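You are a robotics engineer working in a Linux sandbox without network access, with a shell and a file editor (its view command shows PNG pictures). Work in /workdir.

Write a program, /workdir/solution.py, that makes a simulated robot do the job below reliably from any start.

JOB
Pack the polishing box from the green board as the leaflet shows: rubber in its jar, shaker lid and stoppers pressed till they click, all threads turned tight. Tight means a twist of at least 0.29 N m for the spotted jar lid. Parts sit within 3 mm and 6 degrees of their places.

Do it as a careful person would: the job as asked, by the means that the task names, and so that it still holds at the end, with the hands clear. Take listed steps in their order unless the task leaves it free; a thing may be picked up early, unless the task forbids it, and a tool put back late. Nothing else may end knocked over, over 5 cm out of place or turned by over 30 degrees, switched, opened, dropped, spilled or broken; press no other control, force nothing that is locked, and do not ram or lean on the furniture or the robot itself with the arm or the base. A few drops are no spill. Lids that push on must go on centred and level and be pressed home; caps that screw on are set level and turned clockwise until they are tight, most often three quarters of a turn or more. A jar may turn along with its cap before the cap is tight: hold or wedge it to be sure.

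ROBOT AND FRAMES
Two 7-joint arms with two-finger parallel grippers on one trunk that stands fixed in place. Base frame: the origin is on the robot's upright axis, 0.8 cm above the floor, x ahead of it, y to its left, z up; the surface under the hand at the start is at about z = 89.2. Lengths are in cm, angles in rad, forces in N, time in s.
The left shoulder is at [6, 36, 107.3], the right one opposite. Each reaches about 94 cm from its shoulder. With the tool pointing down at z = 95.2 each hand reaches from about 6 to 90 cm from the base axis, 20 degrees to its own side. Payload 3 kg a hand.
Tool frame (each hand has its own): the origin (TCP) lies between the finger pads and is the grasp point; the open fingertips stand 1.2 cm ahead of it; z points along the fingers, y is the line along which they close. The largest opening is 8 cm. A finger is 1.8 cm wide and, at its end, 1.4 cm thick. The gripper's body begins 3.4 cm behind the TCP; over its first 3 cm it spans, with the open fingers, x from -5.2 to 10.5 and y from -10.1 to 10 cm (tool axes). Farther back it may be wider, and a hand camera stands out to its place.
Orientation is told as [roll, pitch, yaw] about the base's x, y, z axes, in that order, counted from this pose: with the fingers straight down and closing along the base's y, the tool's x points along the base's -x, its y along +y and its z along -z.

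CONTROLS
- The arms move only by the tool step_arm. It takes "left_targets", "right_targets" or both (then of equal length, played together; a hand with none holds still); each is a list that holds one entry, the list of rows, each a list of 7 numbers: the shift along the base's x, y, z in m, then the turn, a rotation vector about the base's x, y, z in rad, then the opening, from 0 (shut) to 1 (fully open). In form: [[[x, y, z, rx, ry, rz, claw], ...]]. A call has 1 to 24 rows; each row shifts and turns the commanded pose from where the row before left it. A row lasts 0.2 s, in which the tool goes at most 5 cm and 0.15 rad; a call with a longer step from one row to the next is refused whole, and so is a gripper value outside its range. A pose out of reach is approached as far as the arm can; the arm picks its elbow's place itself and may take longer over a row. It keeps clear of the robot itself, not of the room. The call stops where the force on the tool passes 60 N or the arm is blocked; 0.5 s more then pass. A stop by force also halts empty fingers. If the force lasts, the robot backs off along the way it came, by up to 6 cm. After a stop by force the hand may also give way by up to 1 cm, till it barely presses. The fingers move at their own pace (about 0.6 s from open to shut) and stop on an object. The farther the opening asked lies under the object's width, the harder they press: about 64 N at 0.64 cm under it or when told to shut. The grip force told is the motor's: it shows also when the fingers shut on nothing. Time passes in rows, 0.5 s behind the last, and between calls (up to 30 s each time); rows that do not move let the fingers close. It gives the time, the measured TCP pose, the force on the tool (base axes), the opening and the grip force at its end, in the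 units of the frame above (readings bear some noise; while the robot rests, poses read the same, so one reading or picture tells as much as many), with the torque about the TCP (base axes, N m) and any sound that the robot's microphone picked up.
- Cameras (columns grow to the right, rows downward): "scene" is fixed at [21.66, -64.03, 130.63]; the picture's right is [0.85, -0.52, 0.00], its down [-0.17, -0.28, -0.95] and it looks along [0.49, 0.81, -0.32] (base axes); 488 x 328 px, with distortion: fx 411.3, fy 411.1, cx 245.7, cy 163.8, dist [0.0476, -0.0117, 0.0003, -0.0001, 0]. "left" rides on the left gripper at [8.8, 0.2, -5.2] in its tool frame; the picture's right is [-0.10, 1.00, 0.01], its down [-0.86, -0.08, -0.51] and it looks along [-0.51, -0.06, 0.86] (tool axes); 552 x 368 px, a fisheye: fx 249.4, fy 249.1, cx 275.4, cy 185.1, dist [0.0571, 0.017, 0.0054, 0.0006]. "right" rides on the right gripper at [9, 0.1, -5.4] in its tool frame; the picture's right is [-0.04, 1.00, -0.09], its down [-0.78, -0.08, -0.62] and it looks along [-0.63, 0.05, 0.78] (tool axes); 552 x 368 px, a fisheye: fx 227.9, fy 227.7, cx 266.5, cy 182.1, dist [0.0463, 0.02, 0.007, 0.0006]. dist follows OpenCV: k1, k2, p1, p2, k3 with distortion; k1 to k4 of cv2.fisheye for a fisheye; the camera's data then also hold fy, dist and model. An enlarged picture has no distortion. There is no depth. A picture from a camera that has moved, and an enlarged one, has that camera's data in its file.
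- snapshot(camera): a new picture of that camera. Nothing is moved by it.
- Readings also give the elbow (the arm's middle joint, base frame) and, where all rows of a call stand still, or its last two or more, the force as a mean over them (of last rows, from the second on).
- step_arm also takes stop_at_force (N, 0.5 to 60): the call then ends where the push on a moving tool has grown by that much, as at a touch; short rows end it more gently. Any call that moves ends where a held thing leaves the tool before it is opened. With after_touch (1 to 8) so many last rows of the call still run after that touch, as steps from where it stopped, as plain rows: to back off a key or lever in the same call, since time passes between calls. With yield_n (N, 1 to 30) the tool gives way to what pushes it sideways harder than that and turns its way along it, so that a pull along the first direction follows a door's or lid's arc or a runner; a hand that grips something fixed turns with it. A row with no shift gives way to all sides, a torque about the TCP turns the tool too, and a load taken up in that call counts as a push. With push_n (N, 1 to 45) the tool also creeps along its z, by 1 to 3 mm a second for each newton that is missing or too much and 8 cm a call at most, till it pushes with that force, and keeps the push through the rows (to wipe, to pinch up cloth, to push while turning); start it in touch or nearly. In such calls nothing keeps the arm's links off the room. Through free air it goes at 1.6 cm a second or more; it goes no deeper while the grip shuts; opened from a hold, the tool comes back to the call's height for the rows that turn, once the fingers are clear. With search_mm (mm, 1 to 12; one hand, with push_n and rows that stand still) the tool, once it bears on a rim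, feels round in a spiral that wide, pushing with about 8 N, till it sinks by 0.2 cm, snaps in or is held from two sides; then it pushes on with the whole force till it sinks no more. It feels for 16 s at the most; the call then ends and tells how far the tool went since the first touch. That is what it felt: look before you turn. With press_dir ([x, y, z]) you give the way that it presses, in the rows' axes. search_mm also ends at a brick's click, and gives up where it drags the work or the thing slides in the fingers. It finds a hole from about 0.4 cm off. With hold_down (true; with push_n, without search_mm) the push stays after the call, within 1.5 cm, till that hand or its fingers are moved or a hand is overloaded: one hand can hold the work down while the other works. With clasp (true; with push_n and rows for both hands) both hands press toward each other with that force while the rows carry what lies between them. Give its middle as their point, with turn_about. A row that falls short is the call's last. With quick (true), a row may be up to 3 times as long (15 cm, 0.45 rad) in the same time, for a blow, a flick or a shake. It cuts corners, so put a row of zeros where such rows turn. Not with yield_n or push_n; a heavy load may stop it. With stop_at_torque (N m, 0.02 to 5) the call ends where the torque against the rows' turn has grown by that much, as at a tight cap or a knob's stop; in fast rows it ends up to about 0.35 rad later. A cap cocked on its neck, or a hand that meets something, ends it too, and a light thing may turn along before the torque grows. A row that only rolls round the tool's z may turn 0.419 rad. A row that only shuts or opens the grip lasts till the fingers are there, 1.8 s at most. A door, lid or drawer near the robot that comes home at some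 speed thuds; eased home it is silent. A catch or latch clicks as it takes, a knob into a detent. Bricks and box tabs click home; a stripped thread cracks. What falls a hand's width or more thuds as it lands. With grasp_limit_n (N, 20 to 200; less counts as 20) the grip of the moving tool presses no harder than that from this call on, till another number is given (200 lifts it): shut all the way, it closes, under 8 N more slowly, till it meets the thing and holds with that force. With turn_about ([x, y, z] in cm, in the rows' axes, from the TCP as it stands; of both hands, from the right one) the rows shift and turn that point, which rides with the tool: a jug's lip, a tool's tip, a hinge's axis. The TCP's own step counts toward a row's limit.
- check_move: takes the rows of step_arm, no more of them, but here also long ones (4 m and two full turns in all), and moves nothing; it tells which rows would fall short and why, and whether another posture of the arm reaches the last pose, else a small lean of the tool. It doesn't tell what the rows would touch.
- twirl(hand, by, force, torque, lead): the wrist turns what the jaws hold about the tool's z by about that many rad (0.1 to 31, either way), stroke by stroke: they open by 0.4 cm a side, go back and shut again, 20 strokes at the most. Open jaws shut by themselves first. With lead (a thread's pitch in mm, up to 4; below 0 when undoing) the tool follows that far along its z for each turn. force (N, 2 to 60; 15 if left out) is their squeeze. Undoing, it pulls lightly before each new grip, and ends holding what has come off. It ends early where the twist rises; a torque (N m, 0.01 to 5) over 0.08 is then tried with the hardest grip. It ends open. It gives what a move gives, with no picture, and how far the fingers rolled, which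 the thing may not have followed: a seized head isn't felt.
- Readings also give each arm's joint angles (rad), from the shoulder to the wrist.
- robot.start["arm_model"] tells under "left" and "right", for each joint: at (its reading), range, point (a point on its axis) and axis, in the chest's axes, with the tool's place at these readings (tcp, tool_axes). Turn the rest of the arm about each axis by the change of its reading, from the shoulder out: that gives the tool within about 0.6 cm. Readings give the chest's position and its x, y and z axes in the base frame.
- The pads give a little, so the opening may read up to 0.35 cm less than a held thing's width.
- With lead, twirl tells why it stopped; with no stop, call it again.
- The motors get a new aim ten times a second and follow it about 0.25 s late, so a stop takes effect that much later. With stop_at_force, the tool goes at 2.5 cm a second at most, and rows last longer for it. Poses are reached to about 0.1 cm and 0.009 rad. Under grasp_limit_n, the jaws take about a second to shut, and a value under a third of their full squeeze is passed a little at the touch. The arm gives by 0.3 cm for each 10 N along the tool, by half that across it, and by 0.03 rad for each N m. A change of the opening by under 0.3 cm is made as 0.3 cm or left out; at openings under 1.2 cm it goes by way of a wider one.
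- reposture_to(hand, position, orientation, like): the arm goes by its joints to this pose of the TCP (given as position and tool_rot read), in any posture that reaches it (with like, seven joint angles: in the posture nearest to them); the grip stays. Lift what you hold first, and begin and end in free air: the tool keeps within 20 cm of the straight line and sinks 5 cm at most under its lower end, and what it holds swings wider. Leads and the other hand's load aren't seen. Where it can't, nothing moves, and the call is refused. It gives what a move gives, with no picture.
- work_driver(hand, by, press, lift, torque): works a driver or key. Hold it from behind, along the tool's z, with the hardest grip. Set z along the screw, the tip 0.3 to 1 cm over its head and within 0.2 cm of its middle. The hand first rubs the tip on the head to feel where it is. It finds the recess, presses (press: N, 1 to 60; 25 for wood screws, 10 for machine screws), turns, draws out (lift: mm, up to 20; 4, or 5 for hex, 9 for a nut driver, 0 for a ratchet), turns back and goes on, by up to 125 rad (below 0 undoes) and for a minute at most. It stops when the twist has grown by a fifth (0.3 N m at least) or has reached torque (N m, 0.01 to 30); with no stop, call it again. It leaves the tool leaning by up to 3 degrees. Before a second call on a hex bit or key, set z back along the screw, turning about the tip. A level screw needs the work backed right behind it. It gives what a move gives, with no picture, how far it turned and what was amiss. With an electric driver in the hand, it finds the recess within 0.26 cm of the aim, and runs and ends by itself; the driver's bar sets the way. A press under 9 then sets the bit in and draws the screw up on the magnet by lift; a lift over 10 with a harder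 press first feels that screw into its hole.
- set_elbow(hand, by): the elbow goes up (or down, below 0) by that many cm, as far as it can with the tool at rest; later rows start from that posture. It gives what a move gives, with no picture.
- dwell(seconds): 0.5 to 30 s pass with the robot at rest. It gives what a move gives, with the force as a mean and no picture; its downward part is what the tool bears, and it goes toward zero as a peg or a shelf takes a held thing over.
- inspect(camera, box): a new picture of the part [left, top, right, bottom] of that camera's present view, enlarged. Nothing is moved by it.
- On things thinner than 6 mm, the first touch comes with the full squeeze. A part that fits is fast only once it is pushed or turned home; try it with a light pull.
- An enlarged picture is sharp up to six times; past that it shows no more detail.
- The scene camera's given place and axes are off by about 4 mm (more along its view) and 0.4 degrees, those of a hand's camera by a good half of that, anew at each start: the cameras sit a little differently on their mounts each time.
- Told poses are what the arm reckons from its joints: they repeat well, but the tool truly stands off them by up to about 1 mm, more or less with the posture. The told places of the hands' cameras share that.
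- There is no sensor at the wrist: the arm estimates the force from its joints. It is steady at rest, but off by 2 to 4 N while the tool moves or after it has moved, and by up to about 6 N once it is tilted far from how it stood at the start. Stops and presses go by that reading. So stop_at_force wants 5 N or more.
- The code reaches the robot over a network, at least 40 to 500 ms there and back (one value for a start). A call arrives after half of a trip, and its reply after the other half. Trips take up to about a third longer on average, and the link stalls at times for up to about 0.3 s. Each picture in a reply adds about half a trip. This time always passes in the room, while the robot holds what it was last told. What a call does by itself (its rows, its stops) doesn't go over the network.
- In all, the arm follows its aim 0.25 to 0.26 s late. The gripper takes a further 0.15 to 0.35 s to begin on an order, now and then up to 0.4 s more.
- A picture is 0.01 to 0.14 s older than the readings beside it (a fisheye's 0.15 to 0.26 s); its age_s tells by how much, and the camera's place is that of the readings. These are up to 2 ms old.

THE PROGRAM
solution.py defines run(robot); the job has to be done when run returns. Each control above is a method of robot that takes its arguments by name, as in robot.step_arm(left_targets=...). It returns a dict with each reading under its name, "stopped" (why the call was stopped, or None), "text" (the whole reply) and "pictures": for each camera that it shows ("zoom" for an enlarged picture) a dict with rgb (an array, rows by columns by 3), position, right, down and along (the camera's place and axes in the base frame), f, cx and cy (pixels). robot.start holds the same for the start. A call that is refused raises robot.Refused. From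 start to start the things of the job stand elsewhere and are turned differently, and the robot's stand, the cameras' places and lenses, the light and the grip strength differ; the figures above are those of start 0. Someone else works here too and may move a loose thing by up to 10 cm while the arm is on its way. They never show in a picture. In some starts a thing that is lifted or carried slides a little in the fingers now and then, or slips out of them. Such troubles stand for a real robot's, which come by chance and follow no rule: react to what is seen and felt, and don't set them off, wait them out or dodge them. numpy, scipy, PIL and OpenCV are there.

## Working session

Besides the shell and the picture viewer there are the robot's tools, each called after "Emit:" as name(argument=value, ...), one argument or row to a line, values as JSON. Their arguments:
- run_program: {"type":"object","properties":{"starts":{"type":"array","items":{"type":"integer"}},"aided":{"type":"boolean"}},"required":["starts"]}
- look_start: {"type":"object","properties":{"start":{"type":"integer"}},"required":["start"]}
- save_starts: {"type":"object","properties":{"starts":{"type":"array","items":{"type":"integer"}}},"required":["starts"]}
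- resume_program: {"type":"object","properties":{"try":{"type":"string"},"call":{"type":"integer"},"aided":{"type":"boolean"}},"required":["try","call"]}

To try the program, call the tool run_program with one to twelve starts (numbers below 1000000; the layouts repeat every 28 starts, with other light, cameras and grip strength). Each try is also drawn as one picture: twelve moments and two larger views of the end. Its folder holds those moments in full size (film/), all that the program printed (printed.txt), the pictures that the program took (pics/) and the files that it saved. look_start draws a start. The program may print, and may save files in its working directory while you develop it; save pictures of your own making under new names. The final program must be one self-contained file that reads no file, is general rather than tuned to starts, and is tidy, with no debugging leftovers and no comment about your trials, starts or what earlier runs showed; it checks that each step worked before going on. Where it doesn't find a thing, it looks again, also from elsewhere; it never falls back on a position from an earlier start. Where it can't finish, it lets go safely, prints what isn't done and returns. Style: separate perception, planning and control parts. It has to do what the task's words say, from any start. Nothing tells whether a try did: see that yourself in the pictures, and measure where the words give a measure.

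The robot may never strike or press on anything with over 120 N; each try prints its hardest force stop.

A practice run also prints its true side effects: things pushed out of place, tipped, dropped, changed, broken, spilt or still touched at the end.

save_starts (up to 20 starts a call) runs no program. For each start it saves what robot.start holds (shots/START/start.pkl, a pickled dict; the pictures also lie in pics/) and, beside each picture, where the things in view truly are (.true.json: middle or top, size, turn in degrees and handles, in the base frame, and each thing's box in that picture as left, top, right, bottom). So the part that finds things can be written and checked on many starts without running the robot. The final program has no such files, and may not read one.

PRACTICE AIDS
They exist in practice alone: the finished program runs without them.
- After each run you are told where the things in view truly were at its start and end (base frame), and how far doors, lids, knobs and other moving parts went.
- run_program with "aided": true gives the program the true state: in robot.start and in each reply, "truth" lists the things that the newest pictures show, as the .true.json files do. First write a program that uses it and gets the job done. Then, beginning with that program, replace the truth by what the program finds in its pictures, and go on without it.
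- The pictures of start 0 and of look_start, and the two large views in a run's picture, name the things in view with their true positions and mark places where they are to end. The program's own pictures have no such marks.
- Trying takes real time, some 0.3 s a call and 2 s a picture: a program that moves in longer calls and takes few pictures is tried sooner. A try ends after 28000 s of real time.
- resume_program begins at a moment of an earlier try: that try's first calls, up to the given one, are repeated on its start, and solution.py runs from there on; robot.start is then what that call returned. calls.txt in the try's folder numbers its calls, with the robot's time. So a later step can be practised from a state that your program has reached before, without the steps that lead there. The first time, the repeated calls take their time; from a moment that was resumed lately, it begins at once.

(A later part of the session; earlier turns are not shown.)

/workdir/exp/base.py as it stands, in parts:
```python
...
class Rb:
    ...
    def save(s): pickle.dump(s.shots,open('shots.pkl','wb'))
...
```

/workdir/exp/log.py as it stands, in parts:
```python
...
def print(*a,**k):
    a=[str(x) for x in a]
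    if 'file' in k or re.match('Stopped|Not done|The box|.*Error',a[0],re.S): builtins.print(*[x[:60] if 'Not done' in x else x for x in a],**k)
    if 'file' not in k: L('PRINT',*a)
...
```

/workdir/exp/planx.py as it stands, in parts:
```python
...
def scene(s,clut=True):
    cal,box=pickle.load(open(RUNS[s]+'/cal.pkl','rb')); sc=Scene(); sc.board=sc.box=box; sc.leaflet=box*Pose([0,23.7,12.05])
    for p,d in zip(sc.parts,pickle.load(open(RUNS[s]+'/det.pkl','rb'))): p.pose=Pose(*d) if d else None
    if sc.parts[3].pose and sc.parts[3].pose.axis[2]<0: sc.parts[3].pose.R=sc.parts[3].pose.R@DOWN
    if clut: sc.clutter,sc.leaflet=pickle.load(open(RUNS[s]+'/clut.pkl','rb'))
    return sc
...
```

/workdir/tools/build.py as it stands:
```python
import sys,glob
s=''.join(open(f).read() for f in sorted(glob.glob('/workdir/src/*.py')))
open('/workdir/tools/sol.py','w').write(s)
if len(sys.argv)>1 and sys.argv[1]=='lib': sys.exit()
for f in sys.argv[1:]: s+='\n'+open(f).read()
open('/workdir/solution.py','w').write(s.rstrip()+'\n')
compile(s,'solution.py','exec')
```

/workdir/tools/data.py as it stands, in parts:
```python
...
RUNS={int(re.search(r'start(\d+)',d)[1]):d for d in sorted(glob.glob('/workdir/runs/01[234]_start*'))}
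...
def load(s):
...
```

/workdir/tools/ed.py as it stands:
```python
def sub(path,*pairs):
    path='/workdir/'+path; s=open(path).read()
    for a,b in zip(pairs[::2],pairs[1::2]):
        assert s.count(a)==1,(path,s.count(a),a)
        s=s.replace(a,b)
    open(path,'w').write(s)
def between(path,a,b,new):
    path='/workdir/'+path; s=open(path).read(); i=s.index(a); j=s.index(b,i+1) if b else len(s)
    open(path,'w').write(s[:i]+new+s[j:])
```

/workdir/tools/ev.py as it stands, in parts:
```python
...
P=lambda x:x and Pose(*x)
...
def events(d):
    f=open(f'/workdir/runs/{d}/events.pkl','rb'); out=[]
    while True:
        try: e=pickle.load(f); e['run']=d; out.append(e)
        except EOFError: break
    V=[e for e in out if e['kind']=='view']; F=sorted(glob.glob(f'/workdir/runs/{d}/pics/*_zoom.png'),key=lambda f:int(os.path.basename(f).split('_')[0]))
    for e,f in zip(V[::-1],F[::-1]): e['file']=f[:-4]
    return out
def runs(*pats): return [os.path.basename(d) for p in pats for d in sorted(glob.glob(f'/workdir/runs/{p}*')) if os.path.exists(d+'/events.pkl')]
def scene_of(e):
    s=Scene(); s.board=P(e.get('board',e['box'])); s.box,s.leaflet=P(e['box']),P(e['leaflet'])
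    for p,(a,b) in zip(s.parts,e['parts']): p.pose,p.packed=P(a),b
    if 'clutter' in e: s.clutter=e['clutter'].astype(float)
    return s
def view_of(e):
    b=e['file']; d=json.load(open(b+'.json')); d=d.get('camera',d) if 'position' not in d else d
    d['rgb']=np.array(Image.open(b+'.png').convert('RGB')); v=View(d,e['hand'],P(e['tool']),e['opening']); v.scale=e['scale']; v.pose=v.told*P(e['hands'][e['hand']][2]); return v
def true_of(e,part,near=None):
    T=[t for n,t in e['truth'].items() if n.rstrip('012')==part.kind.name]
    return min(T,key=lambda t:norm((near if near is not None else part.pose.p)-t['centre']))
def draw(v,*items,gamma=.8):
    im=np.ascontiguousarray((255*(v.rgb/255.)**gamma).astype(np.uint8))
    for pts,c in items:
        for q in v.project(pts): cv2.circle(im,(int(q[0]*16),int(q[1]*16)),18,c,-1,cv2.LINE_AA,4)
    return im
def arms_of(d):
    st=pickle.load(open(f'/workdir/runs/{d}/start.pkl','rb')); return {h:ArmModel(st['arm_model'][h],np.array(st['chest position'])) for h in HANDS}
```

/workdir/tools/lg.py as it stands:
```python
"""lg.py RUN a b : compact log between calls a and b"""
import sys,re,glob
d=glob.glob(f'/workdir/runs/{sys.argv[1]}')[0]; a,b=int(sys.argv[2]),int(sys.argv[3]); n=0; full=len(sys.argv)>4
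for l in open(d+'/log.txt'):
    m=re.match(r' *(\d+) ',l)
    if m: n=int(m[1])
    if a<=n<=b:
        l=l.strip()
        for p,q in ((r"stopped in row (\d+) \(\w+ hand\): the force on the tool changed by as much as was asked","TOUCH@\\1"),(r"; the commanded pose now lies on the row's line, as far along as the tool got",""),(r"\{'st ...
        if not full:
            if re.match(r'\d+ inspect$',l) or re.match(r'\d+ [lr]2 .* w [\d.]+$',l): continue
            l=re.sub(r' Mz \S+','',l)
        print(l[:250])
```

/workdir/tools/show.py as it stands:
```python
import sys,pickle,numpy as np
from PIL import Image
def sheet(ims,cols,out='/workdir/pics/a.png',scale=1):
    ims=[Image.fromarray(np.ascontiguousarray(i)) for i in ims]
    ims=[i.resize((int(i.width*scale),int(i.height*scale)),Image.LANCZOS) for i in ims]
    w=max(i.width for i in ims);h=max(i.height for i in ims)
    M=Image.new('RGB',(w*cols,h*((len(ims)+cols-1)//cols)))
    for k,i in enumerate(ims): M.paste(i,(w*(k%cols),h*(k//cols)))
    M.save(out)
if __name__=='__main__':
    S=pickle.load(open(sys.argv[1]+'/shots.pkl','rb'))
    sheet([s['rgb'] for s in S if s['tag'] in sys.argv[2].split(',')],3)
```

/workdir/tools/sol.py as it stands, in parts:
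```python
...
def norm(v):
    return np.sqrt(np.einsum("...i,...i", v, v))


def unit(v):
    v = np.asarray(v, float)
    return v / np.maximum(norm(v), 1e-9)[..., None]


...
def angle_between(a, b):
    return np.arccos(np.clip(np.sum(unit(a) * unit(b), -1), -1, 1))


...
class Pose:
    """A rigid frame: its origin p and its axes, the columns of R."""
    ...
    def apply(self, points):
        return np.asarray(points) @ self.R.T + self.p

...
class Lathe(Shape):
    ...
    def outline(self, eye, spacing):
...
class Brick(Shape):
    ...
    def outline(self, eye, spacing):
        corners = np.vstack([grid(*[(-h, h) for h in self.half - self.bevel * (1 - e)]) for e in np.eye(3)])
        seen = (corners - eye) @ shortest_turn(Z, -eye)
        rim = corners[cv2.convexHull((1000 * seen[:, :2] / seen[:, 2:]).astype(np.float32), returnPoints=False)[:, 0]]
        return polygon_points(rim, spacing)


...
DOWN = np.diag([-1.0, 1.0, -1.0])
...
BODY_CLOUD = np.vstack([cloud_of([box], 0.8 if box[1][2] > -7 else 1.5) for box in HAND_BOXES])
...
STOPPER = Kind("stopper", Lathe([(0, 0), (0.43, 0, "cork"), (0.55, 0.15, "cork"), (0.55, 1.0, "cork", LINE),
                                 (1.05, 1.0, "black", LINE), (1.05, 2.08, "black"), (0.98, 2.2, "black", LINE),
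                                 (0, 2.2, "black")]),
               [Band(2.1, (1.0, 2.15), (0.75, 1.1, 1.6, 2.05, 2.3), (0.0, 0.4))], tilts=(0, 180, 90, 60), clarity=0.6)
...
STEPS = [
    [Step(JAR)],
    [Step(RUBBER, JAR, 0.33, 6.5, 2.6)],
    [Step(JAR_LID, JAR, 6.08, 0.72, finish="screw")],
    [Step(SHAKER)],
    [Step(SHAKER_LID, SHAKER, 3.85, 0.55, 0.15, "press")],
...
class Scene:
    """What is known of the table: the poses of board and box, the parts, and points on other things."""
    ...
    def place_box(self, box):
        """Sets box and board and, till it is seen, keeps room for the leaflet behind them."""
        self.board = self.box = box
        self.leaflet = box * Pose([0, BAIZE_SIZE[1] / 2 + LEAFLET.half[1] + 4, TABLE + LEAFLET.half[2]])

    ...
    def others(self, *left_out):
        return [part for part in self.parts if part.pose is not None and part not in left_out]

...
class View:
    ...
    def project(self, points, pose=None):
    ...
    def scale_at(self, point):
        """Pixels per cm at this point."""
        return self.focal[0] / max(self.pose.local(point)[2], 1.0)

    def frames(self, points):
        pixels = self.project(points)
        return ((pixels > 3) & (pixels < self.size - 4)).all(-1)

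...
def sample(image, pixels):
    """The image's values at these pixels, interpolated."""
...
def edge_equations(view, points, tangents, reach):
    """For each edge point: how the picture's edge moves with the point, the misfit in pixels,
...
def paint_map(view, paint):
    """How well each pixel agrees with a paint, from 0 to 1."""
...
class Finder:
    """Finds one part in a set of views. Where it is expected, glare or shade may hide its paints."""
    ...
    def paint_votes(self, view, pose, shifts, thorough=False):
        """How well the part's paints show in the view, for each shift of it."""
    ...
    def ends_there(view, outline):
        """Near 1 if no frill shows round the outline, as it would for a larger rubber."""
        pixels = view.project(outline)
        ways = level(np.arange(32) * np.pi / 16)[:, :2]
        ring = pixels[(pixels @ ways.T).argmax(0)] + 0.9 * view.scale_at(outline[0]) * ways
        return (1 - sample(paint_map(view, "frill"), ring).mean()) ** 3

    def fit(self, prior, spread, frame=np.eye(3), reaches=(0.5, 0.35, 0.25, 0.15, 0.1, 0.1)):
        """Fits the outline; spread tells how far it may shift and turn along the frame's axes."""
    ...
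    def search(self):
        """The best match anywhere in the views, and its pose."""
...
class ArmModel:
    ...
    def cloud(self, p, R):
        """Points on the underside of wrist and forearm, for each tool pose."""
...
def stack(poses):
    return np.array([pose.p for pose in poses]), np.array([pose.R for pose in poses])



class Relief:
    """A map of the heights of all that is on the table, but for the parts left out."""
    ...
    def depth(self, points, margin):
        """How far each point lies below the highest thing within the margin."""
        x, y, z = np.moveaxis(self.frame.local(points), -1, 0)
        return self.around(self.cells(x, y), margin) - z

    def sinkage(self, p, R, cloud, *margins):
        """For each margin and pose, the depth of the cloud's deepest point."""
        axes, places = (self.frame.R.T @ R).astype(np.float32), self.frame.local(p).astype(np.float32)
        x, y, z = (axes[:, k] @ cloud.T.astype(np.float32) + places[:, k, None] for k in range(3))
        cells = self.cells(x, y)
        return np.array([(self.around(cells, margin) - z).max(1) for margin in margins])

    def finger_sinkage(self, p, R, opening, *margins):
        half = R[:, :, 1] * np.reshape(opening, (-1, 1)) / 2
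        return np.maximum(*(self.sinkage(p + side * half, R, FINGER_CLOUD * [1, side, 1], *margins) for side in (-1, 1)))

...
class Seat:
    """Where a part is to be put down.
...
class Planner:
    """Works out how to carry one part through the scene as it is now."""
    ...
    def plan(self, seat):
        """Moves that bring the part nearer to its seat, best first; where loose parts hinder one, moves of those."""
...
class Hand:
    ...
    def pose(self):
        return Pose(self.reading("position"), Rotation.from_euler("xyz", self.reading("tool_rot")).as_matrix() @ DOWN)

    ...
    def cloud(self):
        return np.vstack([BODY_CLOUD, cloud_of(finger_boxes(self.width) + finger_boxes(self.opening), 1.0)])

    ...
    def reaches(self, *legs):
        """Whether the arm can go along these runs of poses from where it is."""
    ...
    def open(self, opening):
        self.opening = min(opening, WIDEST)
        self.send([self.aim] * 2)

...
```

```bash
cd /workdir && cat > exp/inh2.py <<'EOF'
from ev import *
from collections import defaultdict
R=defaultdict(list)
for d in runs(*sys.argv[1:]):
    E=[e for e in events(d) if e['kind']=='view']; first=None
    for e in E:
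        if 'take' in e['stack']: first=True; continue
        if 'regard' not in e['stack'] or not first: continue
        first=False
        s=scene_of(e); p=s.parts[e['part']]; v=view_of(e); held=P(e['held']); pose=v.tool*held; t=true_of(e,p,pose.p)
        f=Finder(s,p,[v],True); c=np.array(t['centre'])
        fr=np.c_[unit(np.cross(v.tool.R[:,1],-Z)),v.tool.R[:,1],Z]
        a=f.fit(pose,(.15,.05,.15,.004,.004,.004),v.tool.R); b=f.fit(pose,(.003,.003,.2,.001,.001,.001))
        R[p.kind.name].append(np.r_[(pose.p-c)@fr,(a.p-c)@fr,(b.p-c)@fr])
        if norm(pose.p-c)>.3 or abs(np.degrees(angle_between(pose.axis,Z))-t.get('tilt',0))%90>3 and abs(np.degrees(angle_between(pose.axis,Z))-t.get('tilt',0))%90<87: print(d,e['n'],p.kind.name,R[p.kind.name][-1],round(np.degrees(angle_between(pose.axis,Z))),t.get('tilt',0))
for k in R: r=np.array(R[k]); print(k,len(r),'\n  med',np.median(r,0),'\n  mad',1.5*np.median(abs(r-np.median(r,0)),0))
EOF
./py exp/inh2.py 017 018 019
```

```text
017_start0 89 rubber [ 0.28 -0.    0.16  0.24 -0.    0.13  0.28 -0.    0.18] 0 12
017_start1 109 spotted jar lid [0.26 0.03 0.2  0.14 0.05 0.2  0.26 0.03 0.26] 17 17
018_start0 85 rubber [0.29 0.12 0.2  0.24 0.03 0.12 0.29 0.12 0.2 ] 0 10
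018_start4 100 rubber [ 0.34 -0.25  0.33  0.4  -0.19  0.32  0.34 -0.24  0.31] 91 88
018_start4 148 rubber [-0.02  0.33  0.12  0.09  0.43 -0.13 -0.02  0.33 -0.28] 90 88
018_start5 96 rubber [-0.04 -0.34 -0.18 -0.4  -0.3  -0.47 -0.04 -0.34 -0.32] 1 3
019_start0 82 rubber [ 0.25 -0.04  0.15  0.2  -0.07  0.13  0.25 -0.04  0.19] 0 13
019_start3 590 stopper [-0.06 -0.76  3.45 -0.18 -0.74  3.37 -0.06 -0.76  3.43] 0 1
019_start3 666 stopper [-0.17 -1.63  3.42 -0.35 -1.6   3.36 -0.17 -1.63  3.45] 0 1
019_start4 111 rubber [ 0.17 -0.28  0.3   0.18 -0.27  0.2   0.17 -0.28  0.19] 90 85
019_start5 83 rubber [-0.12 -0.32 -0.07 -0.28 -0.26 -0.34 -0.12 -0.32 -0.3 ] 0 4
jar 15 
  med [-0.01 -0.03 -0.   -0.03 -0.04 -0.02 -0.01 -0.03 -0.  ] 
  mad [0.04 0.04 0.04 0.05 0.04 0.04 0.05 0.04 0.05]
rubber 16 
  med [-0.01 -0.02  0.01 -0.07 -0.05 -0.05 -0.01 -0.02  0.11] 
  mad [0.13 0.21 0.14 0.38 0.22 0.2  0.13 0.21 0.12]
spotted jar lid 12 
  med [ 0.13 -0.01  0.15  0.14 -0.02  0.15  0.13 -0.01  0.12] 
  mad [0.03 0.04 0.08 0.04 0.04 0.07 0.03 0.04 0.06]
shaker 33 
  med [ 0.03 -0.03 -0.   -0.14 -0.03 -0.08  0.03 -0.03  0.05] 
  mad [0.05 0.04 0.07 0.07 0.05 0.07 0.05 0.04 0.05]
shaker lid 8 
  med [ 0.01  0.01  0.03  0.   -0.01  0.02  0.01  0.01  0.02] 
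  mad [0.07 0.01 0.08 0.06 0.05 0.07 0.07 0.03 0.06]
stopper 13 
  med [-0.06 -0.01 -0.03 -0.18 -0.02 -0.13 -0.06 -0.01 -0.03] 
  mad [0.06 0.06 0.04 0.04 0.08 0.03 0.06 0.06 0.07]
cork block 5 
  med [0.03 0.01 0.04 0.01 0.02 0.05 0.03 0.   0.05] 
  mad [0.04 0.06 0.03 0.07 0.07 0.06 0.04 0.06 0.03]
shellac stick 11 
  med [-0.04 -0.02  0.02 -0.03 -0.03 -0.04 -0.04 -0.02 -0.04] 
  mad [0.02 0.06 0.06 0.06 0.04 0.07 0.02 0.06 0.03]
polish bottle 5 
  med [ 0.01 -0.02  0.06  0.03  0.01  0.09  0.01 -0.02  0.08] 
  mad [0.02 0.09 0.03 0.02 0.07 0.05 0.02 0.08 0.04]
spirit bottle 6 
  med [ 0.03  0.    0.03  0.05 -0.03  0.05  0.03 -0.    0.03] 
  mad [0.04 0.04 0.03 0.03 0.03 0.05 0.04 0.04 0.03]
oil bottle 4 
  med [-0.   -0.04 -0.01 -0.01 -0.02  0.02 -0.   -0.04  0.02] 
  mad [0.05 0.03 0.02 0.06 0.03 0.03 0.05 0.03 0.03]
brush 2 
  med [ 0.09 -0.03 -0.06  0.04 -0.03 -0.01  0.09 -0.03  0.06] 
  mad [0.04 0.01 0.06 0.1  0.01 0.06 0.04 0.01 0.05]
```

```bash
cd /workdir && ./py tools/lg.py 019_start3 678 710 | cut -c1-200; cat > /tmp/v.py <<'EOF'
from ev import *
ims=[]
for d,ns in (('019_start3',(688,693)),('019_start1',(239,243)),('019_start4',(132,134))):
  for e in events(d):
    if e['kind']=='view' and ns[0]<=e['n']<=ns[1]:
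        v=view_of(e); s=scene_of(e); p=s.parts[e['part']]; f=Finder(s,p,[v]); ims.append(draw(v,(f.outline(v,p.pose)[0],(0,255,0))))
E=[e for e in events('019_start4') if e['kind']=='view' and 146<e['n']<149]
ims+=[draw(view_of(e)) for e in E]
sheet(ims)
EOF
./py /tmp/v.py; cat tools/show.py
```

```text
678 l1 [73.75,2.58,107.51] [-0.01,-0.14,-0.67] F [1,0,-1] w 3.94
< run stopper: [73.79,2.33,103.22] tilt 0 err [-0.81,-1.47,0.22] tt 1
< shows_in True [1.1,0.42]
< confirm stopper: [73.79,2.33,103.22] tilt 0 err [-0.81,-1.47,0.22] tt 1
> advance =========== [stopper of the polish bottle,stopper of the spirit bottle,stopper of the oil bottle] call 679 t 1382 cpu 142
> press stopper: [73.79,2.33,103.22] tilt 0 err [-0.81,-1.47,0.22] tt 1
681 l8 [73.83,2.36,107.08] [0,0,-1.19] F [0,1,-1] w 0
682 l13 [73.85,2.35,105.4] [0,0,-1.19] F [-1,-2,-1] w 0 sf TOUCH@13
683 l4 [73.84,2.35,105.39] [0.01,-0.01,-1.19] F [-2,-1,24] w 0 {push_n: 25}
684 l5 [73.83,2.33,106.87] [0,0,-1.19] F [0,1,-1] w 0
< press None stopper: [73.79,2.33,103.22] tilt 0 err [-0.81,-1.47,0.22] tt 1
> advance =========== [stopper of the spirit bottle,stopper of the oil bottle] call 684 t 1392 cpu 143
685 l24 [42.04,46.28,121.04] [0,0,-0.14] F [0,1,-2] w 0
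686 l4 [37.93,52.04,122.16] [0,0,0] F [0,1,-1] w 0
> run stopper: [65.79,16.77,92.95] tilt 90 err [-8.81,12.97,-10.05] tt 1 right leans [-30,68] w 2.1 at [0.72,0,1.08] cost 4.4 to [71.52,-4.61,103.22] SEAT
688 r24 [57.68,-0.29,108.51] [-0.21,-0.34,0.72] F [0,-2,-1] w 3.6
689 r10 [64.25,16.88,108.44] [-0.38,-0.36,0.98] F [-1,-2,-2] w 3.6
691 r9 [64.27,16.9,96.15] [-0.38,-0.36,0.98] F [1,-3,-1] w 3.6
694 r16 [64.63,16.29,94.38] [-0.38,-0.36,0.98] F [-2,-1,-2] w 3.6 sf TOUCH@11
! take the fingers did not get round the stopper
! run the fingers did not get round the stopper
PRINT Looking again: the fingers did not get round the stopper.
696 r24 [59.62,-5.13,118.17] [-0.17,-0.2,0.71] F [0,-2,-2] w 0
699 r18 [60.58,-4.75,118.54] [0.23,-0.09,-0.72] F [1,-2,0] w 0
< follow_box [67.19,-3.76,91.92] true [67.2,-3.6,94.4] first [67.74,-3.13,91.92]
> locate stopper: [65.77,16.79,92.95] tilt 90 err [-8.83,12.99,-10.05] tt 1
701 r24 [38.15,-51.99,122.32] [0,0,-0.01] F [0,-1,-1] w 0
703 l23 [68.49,16.21,115.43] [0,0.25,0] F [0,-2,-1] w 0
706 l7 [68.31,25.78,113.49] [-0.44,0.24,-0.06] F [0,1,0] w 0
709 l11 [60.07,12.42,114.39] [0.25,-0.04,-0.36] F [0,2,-1] w 0
< locate stopper: [65.79,16.76,92.94] tilt 90 err [-8.81,12.96,-10.06] tt 1
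> advance =========== [stopper of the spirit bottle,stopper of the oil bottle] call 710 t 1456 cpu 159
import sys,pickle,numpy as np
from PIL import Image
def sheet(ims,cols,out='/workdir/pics/a.png',scale=1):
    ims=[Image.fromarray(np.ascontiguousarray(i)) for i in ims]
    ims=[i.resize((int(i.width*scale),int(i.height*scale)),Image.LANCZOS) for i in ims]
    w=max(i.width for i in ims);h=max(i.height for i in ims)
    M=Image.new('RGB',(w*cols,h*((len(ims)+cols-1)//cols)))
    for k,i in enumerate(ims): M.paste(i,(w*(k%cols),h*(k//cols)))
    M.save(out)
if __name__=='__main__':
    S=pickle.load(open(sys.argv[1]+'/shots.pkl','rb'))
    sheet([s['rgb'] for s in S if s['tag'] in sys.argv[2].split(',')],3)Traceback (most recent call last):
  File "/tmp/v.py", line 9, in <module>
    sheet(ims)
    ~~~~~^^^^^
TypeError: sheet() missing 1 required positional argument: 'cols'
```

View /workdir/pics/a.png

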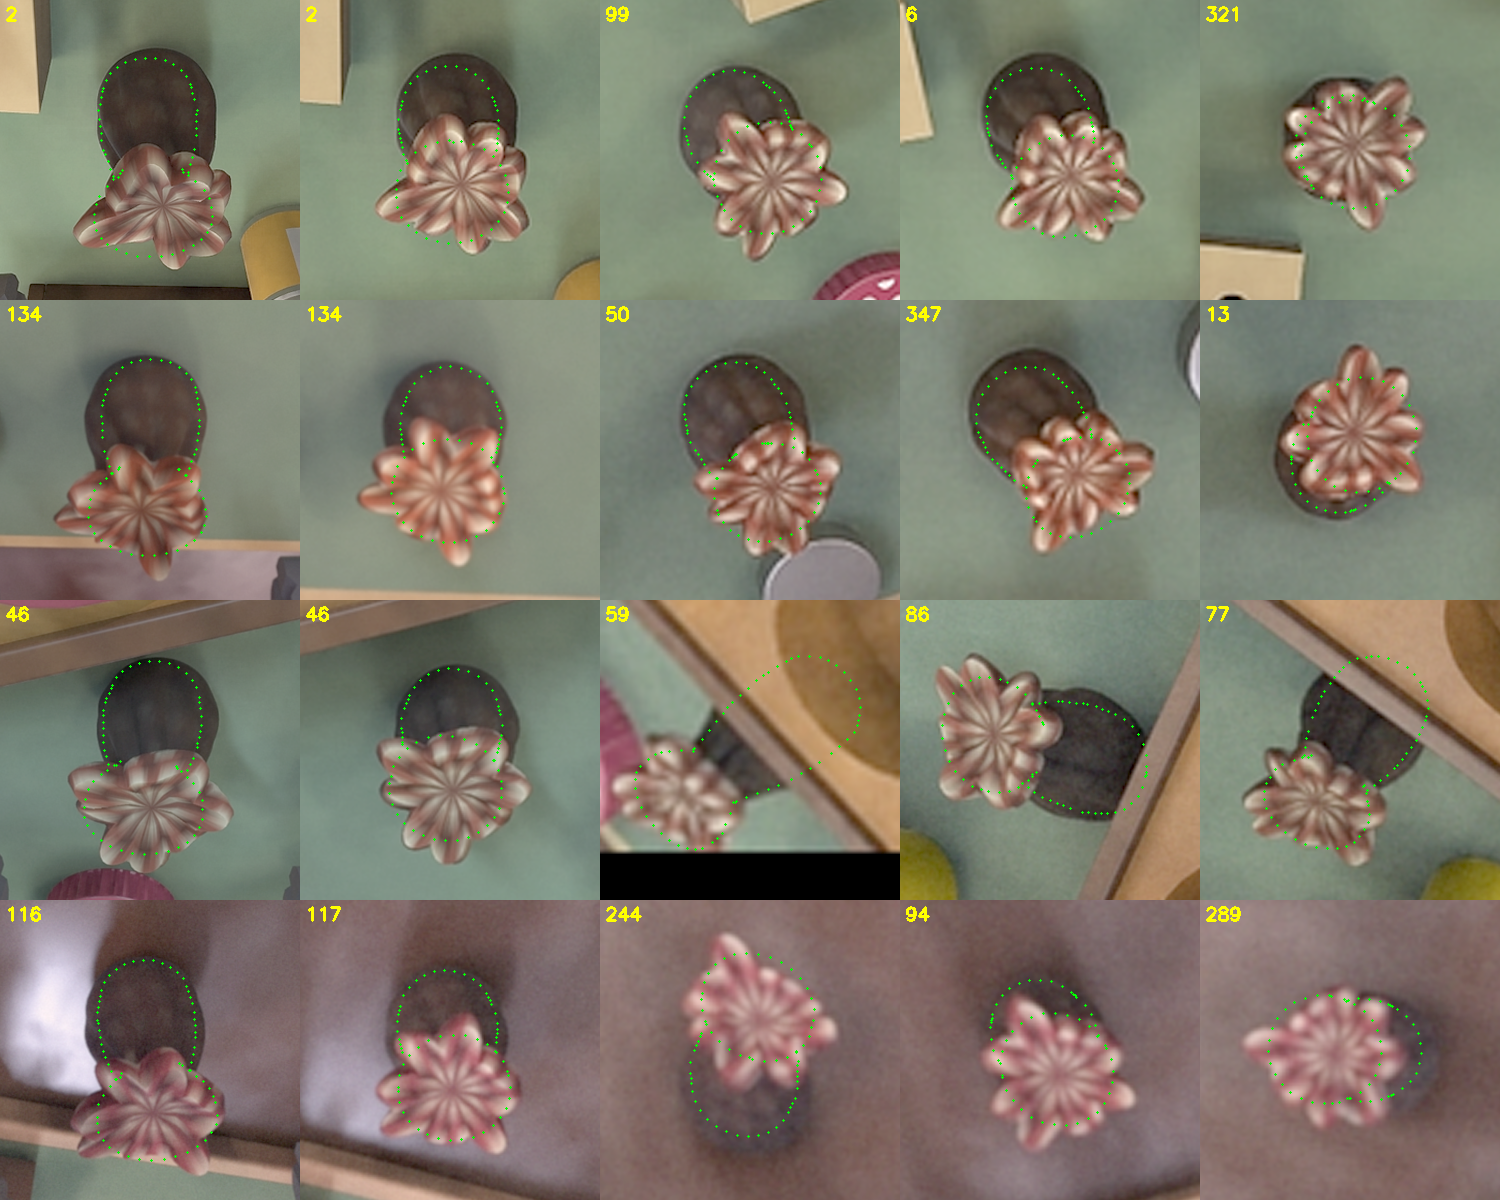

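```bash
cd /workdir && cat > tools/show.py <<'EOF'
import numpy as np
from PIL import Image
def sheet(ims,cols=3,out='/workdir/pics/a.png',scale=None,size=420):
    ims=[Image.fromarray(np.ascontiguousarray(i)) for i in ims]
    ims=[i.resize((int(i.width*(scale or size/max(i.size))),int(i.height*(scale or size/max(i.size)))),Image.LANCZOS) for i in ims]
    w=max(i.width for i in ims);h=max(i.height for i in ims)
    M=Image.new('RGB',(w*cols,h*((len(ims)+cols-1)//cols)))
    for k,i in enumerate(ims): M.paste(i,(w*(k%cols),h*(k//cols)))
    M.save(out)
EOF
./py /tmp/v.py && echo ok
```

```text
ok
```

View /workdir/pics/a.png

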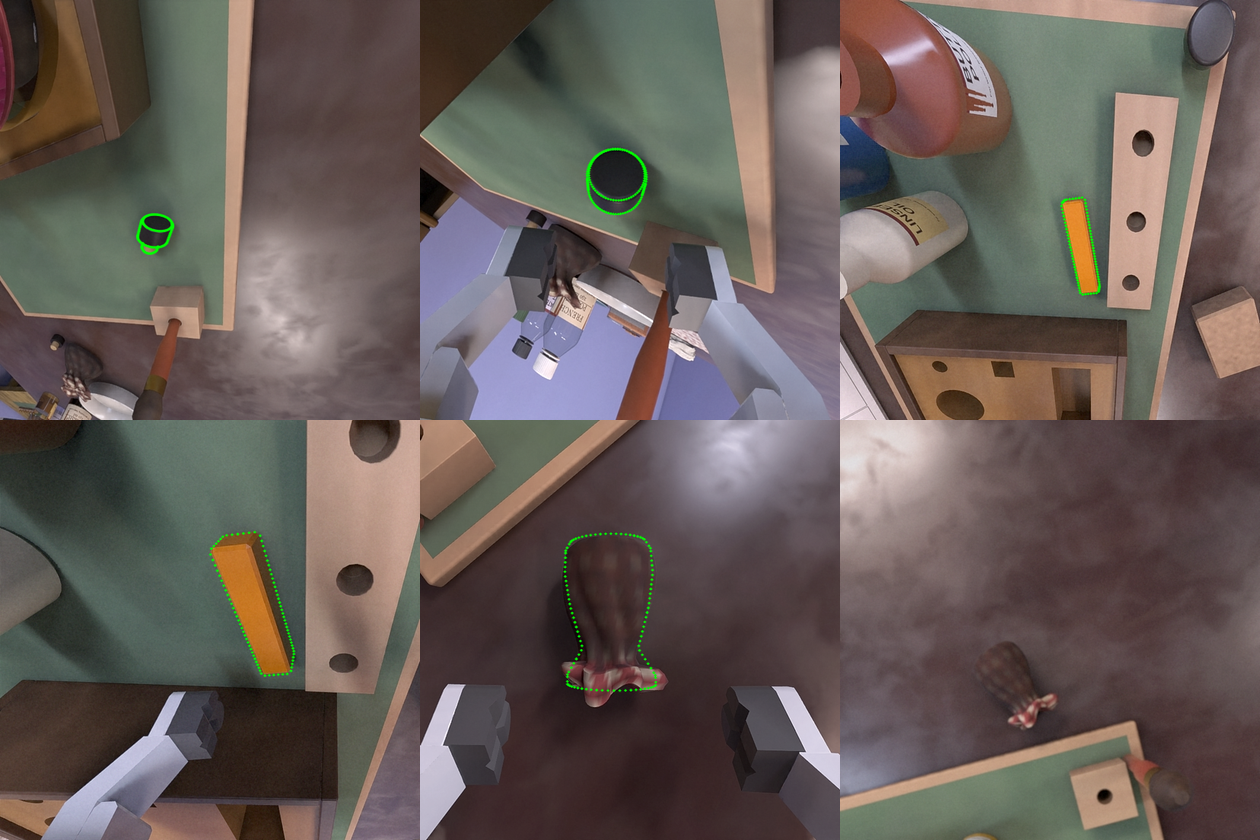

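```bash
cd /workdir && cat > /tmp/v.py <<'EOF'
from ev import *
d='019_start3'; E=events(d); A=arms_of(d)
e=[e for e in E if e['kind']=='advance' and e['n']==684][0]; s=scene_of(e)
p=[p for p in s.parts if p.kind is STOPPER and p.pose.p[1]>10][0]
st=STEPS[8][1]; m=next(Planner(s,A,p).plan(Seat(s.box*st.place,st.depth,st.short,st)))
print('plan',m.reaches[0].tool.p,m.reaches[0].opening,m.reaches[0].hand)
T=Pose([64.63,16.29,94.38],Rotation.from_euler('xyz',[-.38,-.36,.98]).as_matrix()@DOWN); R=Relief(s,p)
print('finger',R.finger_sinkage(*stack([T]),3.6,.125,.5,1.).T,'body',R.sinkage(*stack([T]),BODY_CLOUD,.125,.5,1.,2.).T,'arm',[R.depth(A['right'].cloud(*stack([T])),k).max() for k in (.125,1.,2.,3.)])
C=A['right'].cloud(*stack([T]))[0]
for q in s.others(p): print(q.kind.name,round(KDTree(q.pose.apply(q.kind.shape.skin)).query(T.apply(BODY_CLOUD))[0].min(),1),round(KDTree(q.pose.apply(q.kind.shape.skin)).query(C)[0].min(),1),end='; ')
print()
E=[e for e in events('019_start4') if e['kind']=='view' and 146<e['n']<154]
s=scene_of(E[0]); p=s.parts[10]; V=[view_of(e) for e in E]; f=Finder(s,p,V); sc,q=f.search(); print(sc,q and q.p)
for v in V:
    pts,tan,sh=f.outline(v,q); print(edge_equations(v,pts,tan,1.5+.12*v.scale_at(q.p))[2].mean(),f.paint_votes(v,q,np.zeros((1,3)),True),f.ends_there(v,pts),cv2.cvtColor(sample(v.rgb.astype(np.float32),v.project(q.p[None]))[None],cv2.COLOR_RGB2HSV))
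EOF
./py /tmp/v.py; grep -E "^ *(694|720|745) " runs/019_start3/log.txt | cut -c1-300;  grep -E "rubber" runs/019_start4/log.txt | tail -5 | cut -c1-200
```

```text
plan [87.84 26.98 92.44] 2.7 left
finger [[-1.19 -0.48  1.17]] body [[-2.22 -1.78 -0.34  1.14]] arm [np.float64(-11.16048334634945), np.float64(-11.16048334634945), np.float64(-11.16048334634945), np.float64(-11.16048334634945)]
spirit bottle 10.9 18.6; oil bottle 16.9 20.9; polish bottle 5.1 18.3; spotted jar lid 1.0 9.7; cork block 12.4 14.7; shellac stick 20.1 21.1; shaker 8.4 12.5; jar 1.6 10.3; shaker lid 8.7 11.9; brush 3.2 14.8; rubber 3.1 11.8; stopper 3.9 17.1; stopper 6.9 18.0; 
0.36177801869148524 [50.72  8.41 91.21]
0.40662800847072006 [0.83] 0.84233654 [[[ 7.14  0.42 55.3 ]]]
0.456095476251509 [0.71] 0.44884604 [[[ 4.11  0.37 55.55]]]
0.4075682922081949 [0.82] 0.39831206 [[[ 9.44  0.3  54.88]]]
   694 1427s r16 [64.63, 16.29, 94.38] [-0.38, -0.36, 0.98] F [-2.0, -1.0, -2.0] Mz -0.15 w 3.6 {'stop_at_force': 6.0} stopped in row 11 (right hand): the force on the tool changed by as much as was asked; the commanded pose now lies on the row's line, as far along as the tool got
 > locate rubber: [48.57, 10.79, 91.16] tilt 83 err [-2.13, 2.59, 0.06] true tilt 88
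  ! locate the rubber was not found
 ! advance the rubber was not found
PRINT Stopped: the rubber was not found.
PRINT Not done: rubber, spotted jar lid, shaker, shaker lid,
```

```bash
cd /workdir && cat tools/data.py exp/det.py | cut -c1-260; python3 - <<'EOF'
import json,glob
for f in sorted(glob.glob('/workdir/shots/*/pics/*scene.true.json')):
    T=json.load(open(f)); T=T if isinstance(T,list) else T.get('things',T)
    print(f.split('/')[3],[(t['name'][:5],t.get('tilt',0),t['size'] if 'check' in t['name'] else '') for t in T if 'polishing rubber' in t['name']],end=' | ')
EOF
```

```text
import sys,pickle,glob,re
sys.path.insert(0,'/workdir/tools')
from sol import *
from show import sheet
RUNS={int(re.search(r'start(\d+)',d)[1]):d for d in sorted(glob.glob('/workdir/runs/01[234]_start*'))}
def mkview(d):
    v=View(d,d['hand'],Pose(*d['tool']),d['opening']); v.tag=d['tag']; return v
def truths(S):
    T={}
    for s in S:
        for t in s['truth']: T[(t['name'],tuple(np.round(t['centre']) if 'stopper' in t['name'] else ()))]=t
    return list(T.values())
def load(s):
    S=pickle.load(open(RUNS[s]+'/shots.pkl','rb')); T=truths(S); V=[mkview(d) for d in S]
    try: cal,box=pickle.load(open(RUNS[s]+'/cal.pkl','rb'))
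    except FileNotFoundError:
        b=[t for t in T if 'box' in t['name']][0]
        z=np.mean([t['centre'][2]-h for t in T for n,h in (('box',2.5),('board',.7),('stick',.65)) if n in t['name']])
        box=Pose([*b['centre'][:2],z],turn(np.radians(b['yaw'])*Z)); cal={}
        for h in HANDS: cal[h],box=calibrate([v for v in V if v.tag=='box' and v.hand==h],box)
        pickle.dump((cal,box),open(RUNS[s]+'/cal.pkl','wb'))
    for v in V: v.pose=v.told*cal[v.hand]
    return V,box,T
def ortho(v,box,x0,x1,y0,y1,z,res):
    xs,ys=np.arange(x0,x1,res),np.arange(y1,y0,-res)
    P=np.stack([*np.meshgrid(xs,ys),np.full((len(ys),len(xs)),z)],-1)
    return sample(v.rgb,v.project(box.apply(P)))
NAMES={'stone polish bottle':'polish','stone spirit bottle':'spirit','stone oil bottle':'oil','small rubber jar':'jar','small polishing rubber':'rubber','pumice shaker':'shaker','short polish brush':'brush','shellac stick':'stick','small cork block':'block','c
import sys,time; sys.path.insert(0,'tools')
from data import *
cv2.setNumThreads(1); import os; SECOND=os.environ.get('SECOND')
def draw(v,sc,k=2):
    im=cv2.resize(v.rgb,None,fx=k,fy=k,interpolation=cv2.INTER_CUBIC)
    for p in sc.others():
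        P,_=p.kind.look.outline(p.pose.local(v.pose.p),.25)
        for u in v.project(p.pose.apply(P)): cv2.circle(im,tuple(np.round((u+.5)*k-.5).astype(int).tolist()),1,(0,255,0),-1)
    return im
def one(s):
    V,box,T=load(s); sc=Scene(); sc.board=sc.box=box; sv=[v for v in V if v.tag=='survey']; out=f'{s}:'; t0=time.time()
    sc.leaflet=find_leaflet(sv,box*Pose([0,23.7,12.05])); out+=str(box.local(sc.leaflet.p)[:2].round(1))
    for p in sc.parts:
        key={'jar':'small rubber jar','rubber':'small polishing rubber','shaker':'pumice shaker'}.get(p.kind.name,p.kind.name)
        ts=[t for t in T if key in t['name']]; R=[]
        f=Finder(sc,p,sv); score,p.pose=f.search(); R=[0,(0,)]
        if score<LIKELY: p.pose=None
        if SECOND and p.pose and (p.kind is not STOPPER or p is sc.parts[-1]): R[1]=Finder(sc,Part(p.kind),sv).search()
        nm=p.kind.name.replace('spotted ','').replace(' bottle','').replace('shellac ','').replace('cork ','')
        if p.pose is None: out+=f' !!{nm} none {score:.2f}'; continue
        t=min(ts,key=lambda t:norm(p.pose.p-t['centre'])); e=norm(p.pose.p-t['centre']); tl=np.degrees(angle_between(p.pose.axis,Z)); dt=abs(tl-t['tilt'])
        if isinstance(p.kind.shape,Brick): dt=min(dt,abs(180-tl-t['tilt']))
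        bad=e>.33 or dt>7
        out+=f" {nm[:7]} {score:.2f}/{R[1][0]:.2f}".replace('0.','.')+(f" !!e{e:.2f} t{tl:.0f}/{t['tilt']}" if bad else '')
    pickle.dump([(p.pose.p,p.pose.R) if p.pose else None for p in sc.parts],open(RUNS[s]+'/det.pkl','wb'))
    sheet([draw(v,sc) for v in sv],3,f'pics/d{s}.png',.6)
    return out+f' {time.time()-t0:.0f}s'
if __name__=='__main__':
    from multiprocessing import Pool
    with Pool(2) as P:
        for o in P.imap(one,[int(a) for a in sys.argv[1:]] or sorted(RUNS)): print(o,flush=True)
0 [('small', 0, '')] | 1 [('small', 0, '')] | 10 [('small', 0, '')] | 100000 [('small', 0, '')] | 1012 [('small', 88, '')] | 11 [('small', 0, '')] | 12 [('small', 0, '')] | 13 [('small', 0, '')] | 14 [('small', 0, '')] | 15 [('small', 0, '')] | 16 [('small', 0, '')] | 17 [('small', 0, '')] | 18 [('small', 0, '')] | 19 [('small', 0, '')] | 2 [('small', 0, '')] | 20 [('small', 0, '')] | 21 [('small', 0, '')] | 22 [('small', 0, '')] | 23 [('small', 0, '')] | Traceback (most recent call last):
  File "<stdin>", line 4, in <module>
KeyError: 'size'
```

```bash
cd /workdir && cat > exp/rub.py <<'EOF'
import sys; sys.path.insert(0,'tools')
import data
from ev import *
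def cases():
    for s in sorted(data.RUNS):
        V,box,T=data.load(s); sc=Scene(); sc.place_box(box); D=pickle.load(open(data.RUNS[s]+'/det.pkl','rb'))
        for p,d in zip(sc.parts[:10],D): p.pose=P(d)
        yield str(s),sc,[v for v in V if v.tag=='survey'],[t for t in T if 'polishing rubber' in t['name']]
    for d in runs('01[789]','02'):
        E=[e for e in events(d) if e['kind']=='view' and 'locate' in e['stack']]; n=0
        for i in range(0,len(E)-2,3):
            e=E[i+2]; t=e['truth'].get('rubber')
            if t and not e['parts'][10][1] and n<4:
                V=[view_of(x) for x in E[i:i+3]]
                if all(v.frames(np.array(t['centre'])) for v in V): n+=1; yield d[:3]+'_'+d[9:]+':'+str(e['n']),scene_of(e),V,[x for k,x in e['truth'].items() if 'rubber' in k]
def crop(v,c,im,r=5.5):
    u=v.project(np.array(c)); h=r*v.scale_at(np.array(c)); k=70/h
    return cv2.warpAffine(im,np.array([[k,0,70-k*u[0]],[0,k,70-k*u[1]]]),(140,140),flags=cv2.INTER_LINEAR)
if __name__=='__main__':
    ims=[]
    for name,sc,V,T in cases():
        for t in T:
            if name in('4','8','14','15','26','3') or '019_4' in name or ('check' in t['name'] and len(ims)<36):
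                c=np.array(t['centre']); W=[v for v in V if v.frames(c)]
                for v in W[1:2]:
                    a=crop(v,c,v.rgb); cv2.putText(a,name+t['name'][:2],(2,12),0,.4,(255,255,0)); ims+=[a,crop(v,c,(255*np.dstack([paint_map(v,'frill')]*2+[paint_map(v,'cloth')])).astype(np.uint8))]
    sheet(ims,10,scale=1)
EOF
./py exp/rub.py && echo ok
```

```text
ok
```

View /workdir/pics/a.png

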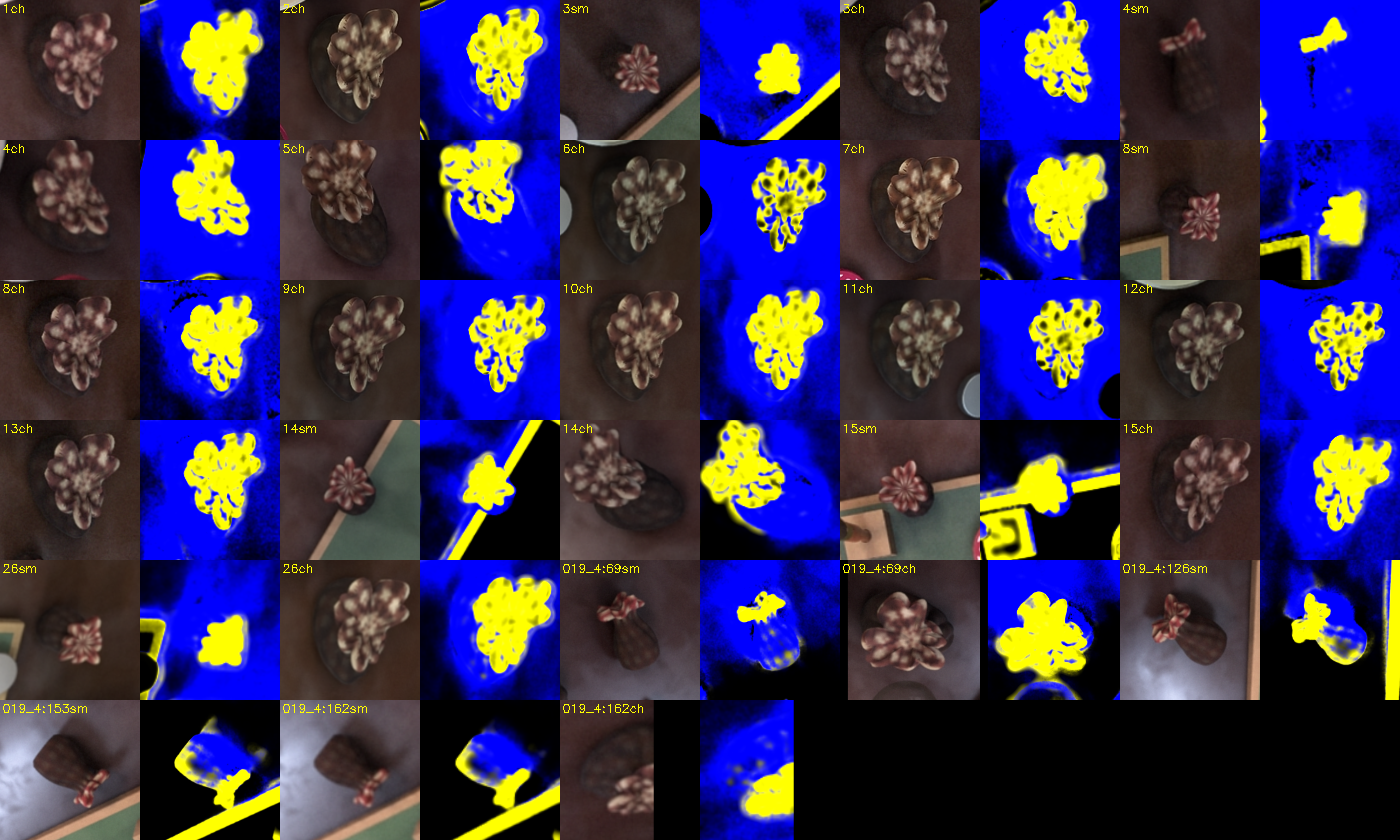

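```bash
cd /workdir && cat > /tmp/e.py <<'EOF'
from ed import *
between('src/40_parts.py','        light, grain = np.log','def fixed_edges','''        if paint == "spotted":
            view.maps[paint] = np.minimum(2 * cv2.GaussianBlur(view.maps[paint], (0, 0), 0.3 * view.scale), 1)
        if paint in ("frill", "spotted"):
            view.maps[paint] *= speckle_map(view)
    return view.maps[paint]


def speckle_map(view):
    """How clearly the brightness round each pixel varies in all directions, from 0 to 1."""
    light = cv2.GaussianBlur(np.log(view.smooth[..., 0] + 10), (0, 0), 0.05 * view.scale)
    dx, dy = (cv2.Sobel(light, -1, *order, scale=view.scale / 8) for order in ((1, 0), (0, 1)))
    xx, yy, xy = (cv2.GaussianBlur(product, (0, 0), 0.3 * view.scale) for product in (dx * dx, dy * dy, dx * dy))
    weakest = np.sqrt(abs(xx + yy - np.hypot(xx - yy, 2 * xy)) / 2)
    return np.clip((weakest - 0.12) / 0.15, 0, 1)


''')
EOF
./py /tmp/e.py; ./py tools/build.py lib; ./py exp/rub.py && echo ok
```

```text
ok
```

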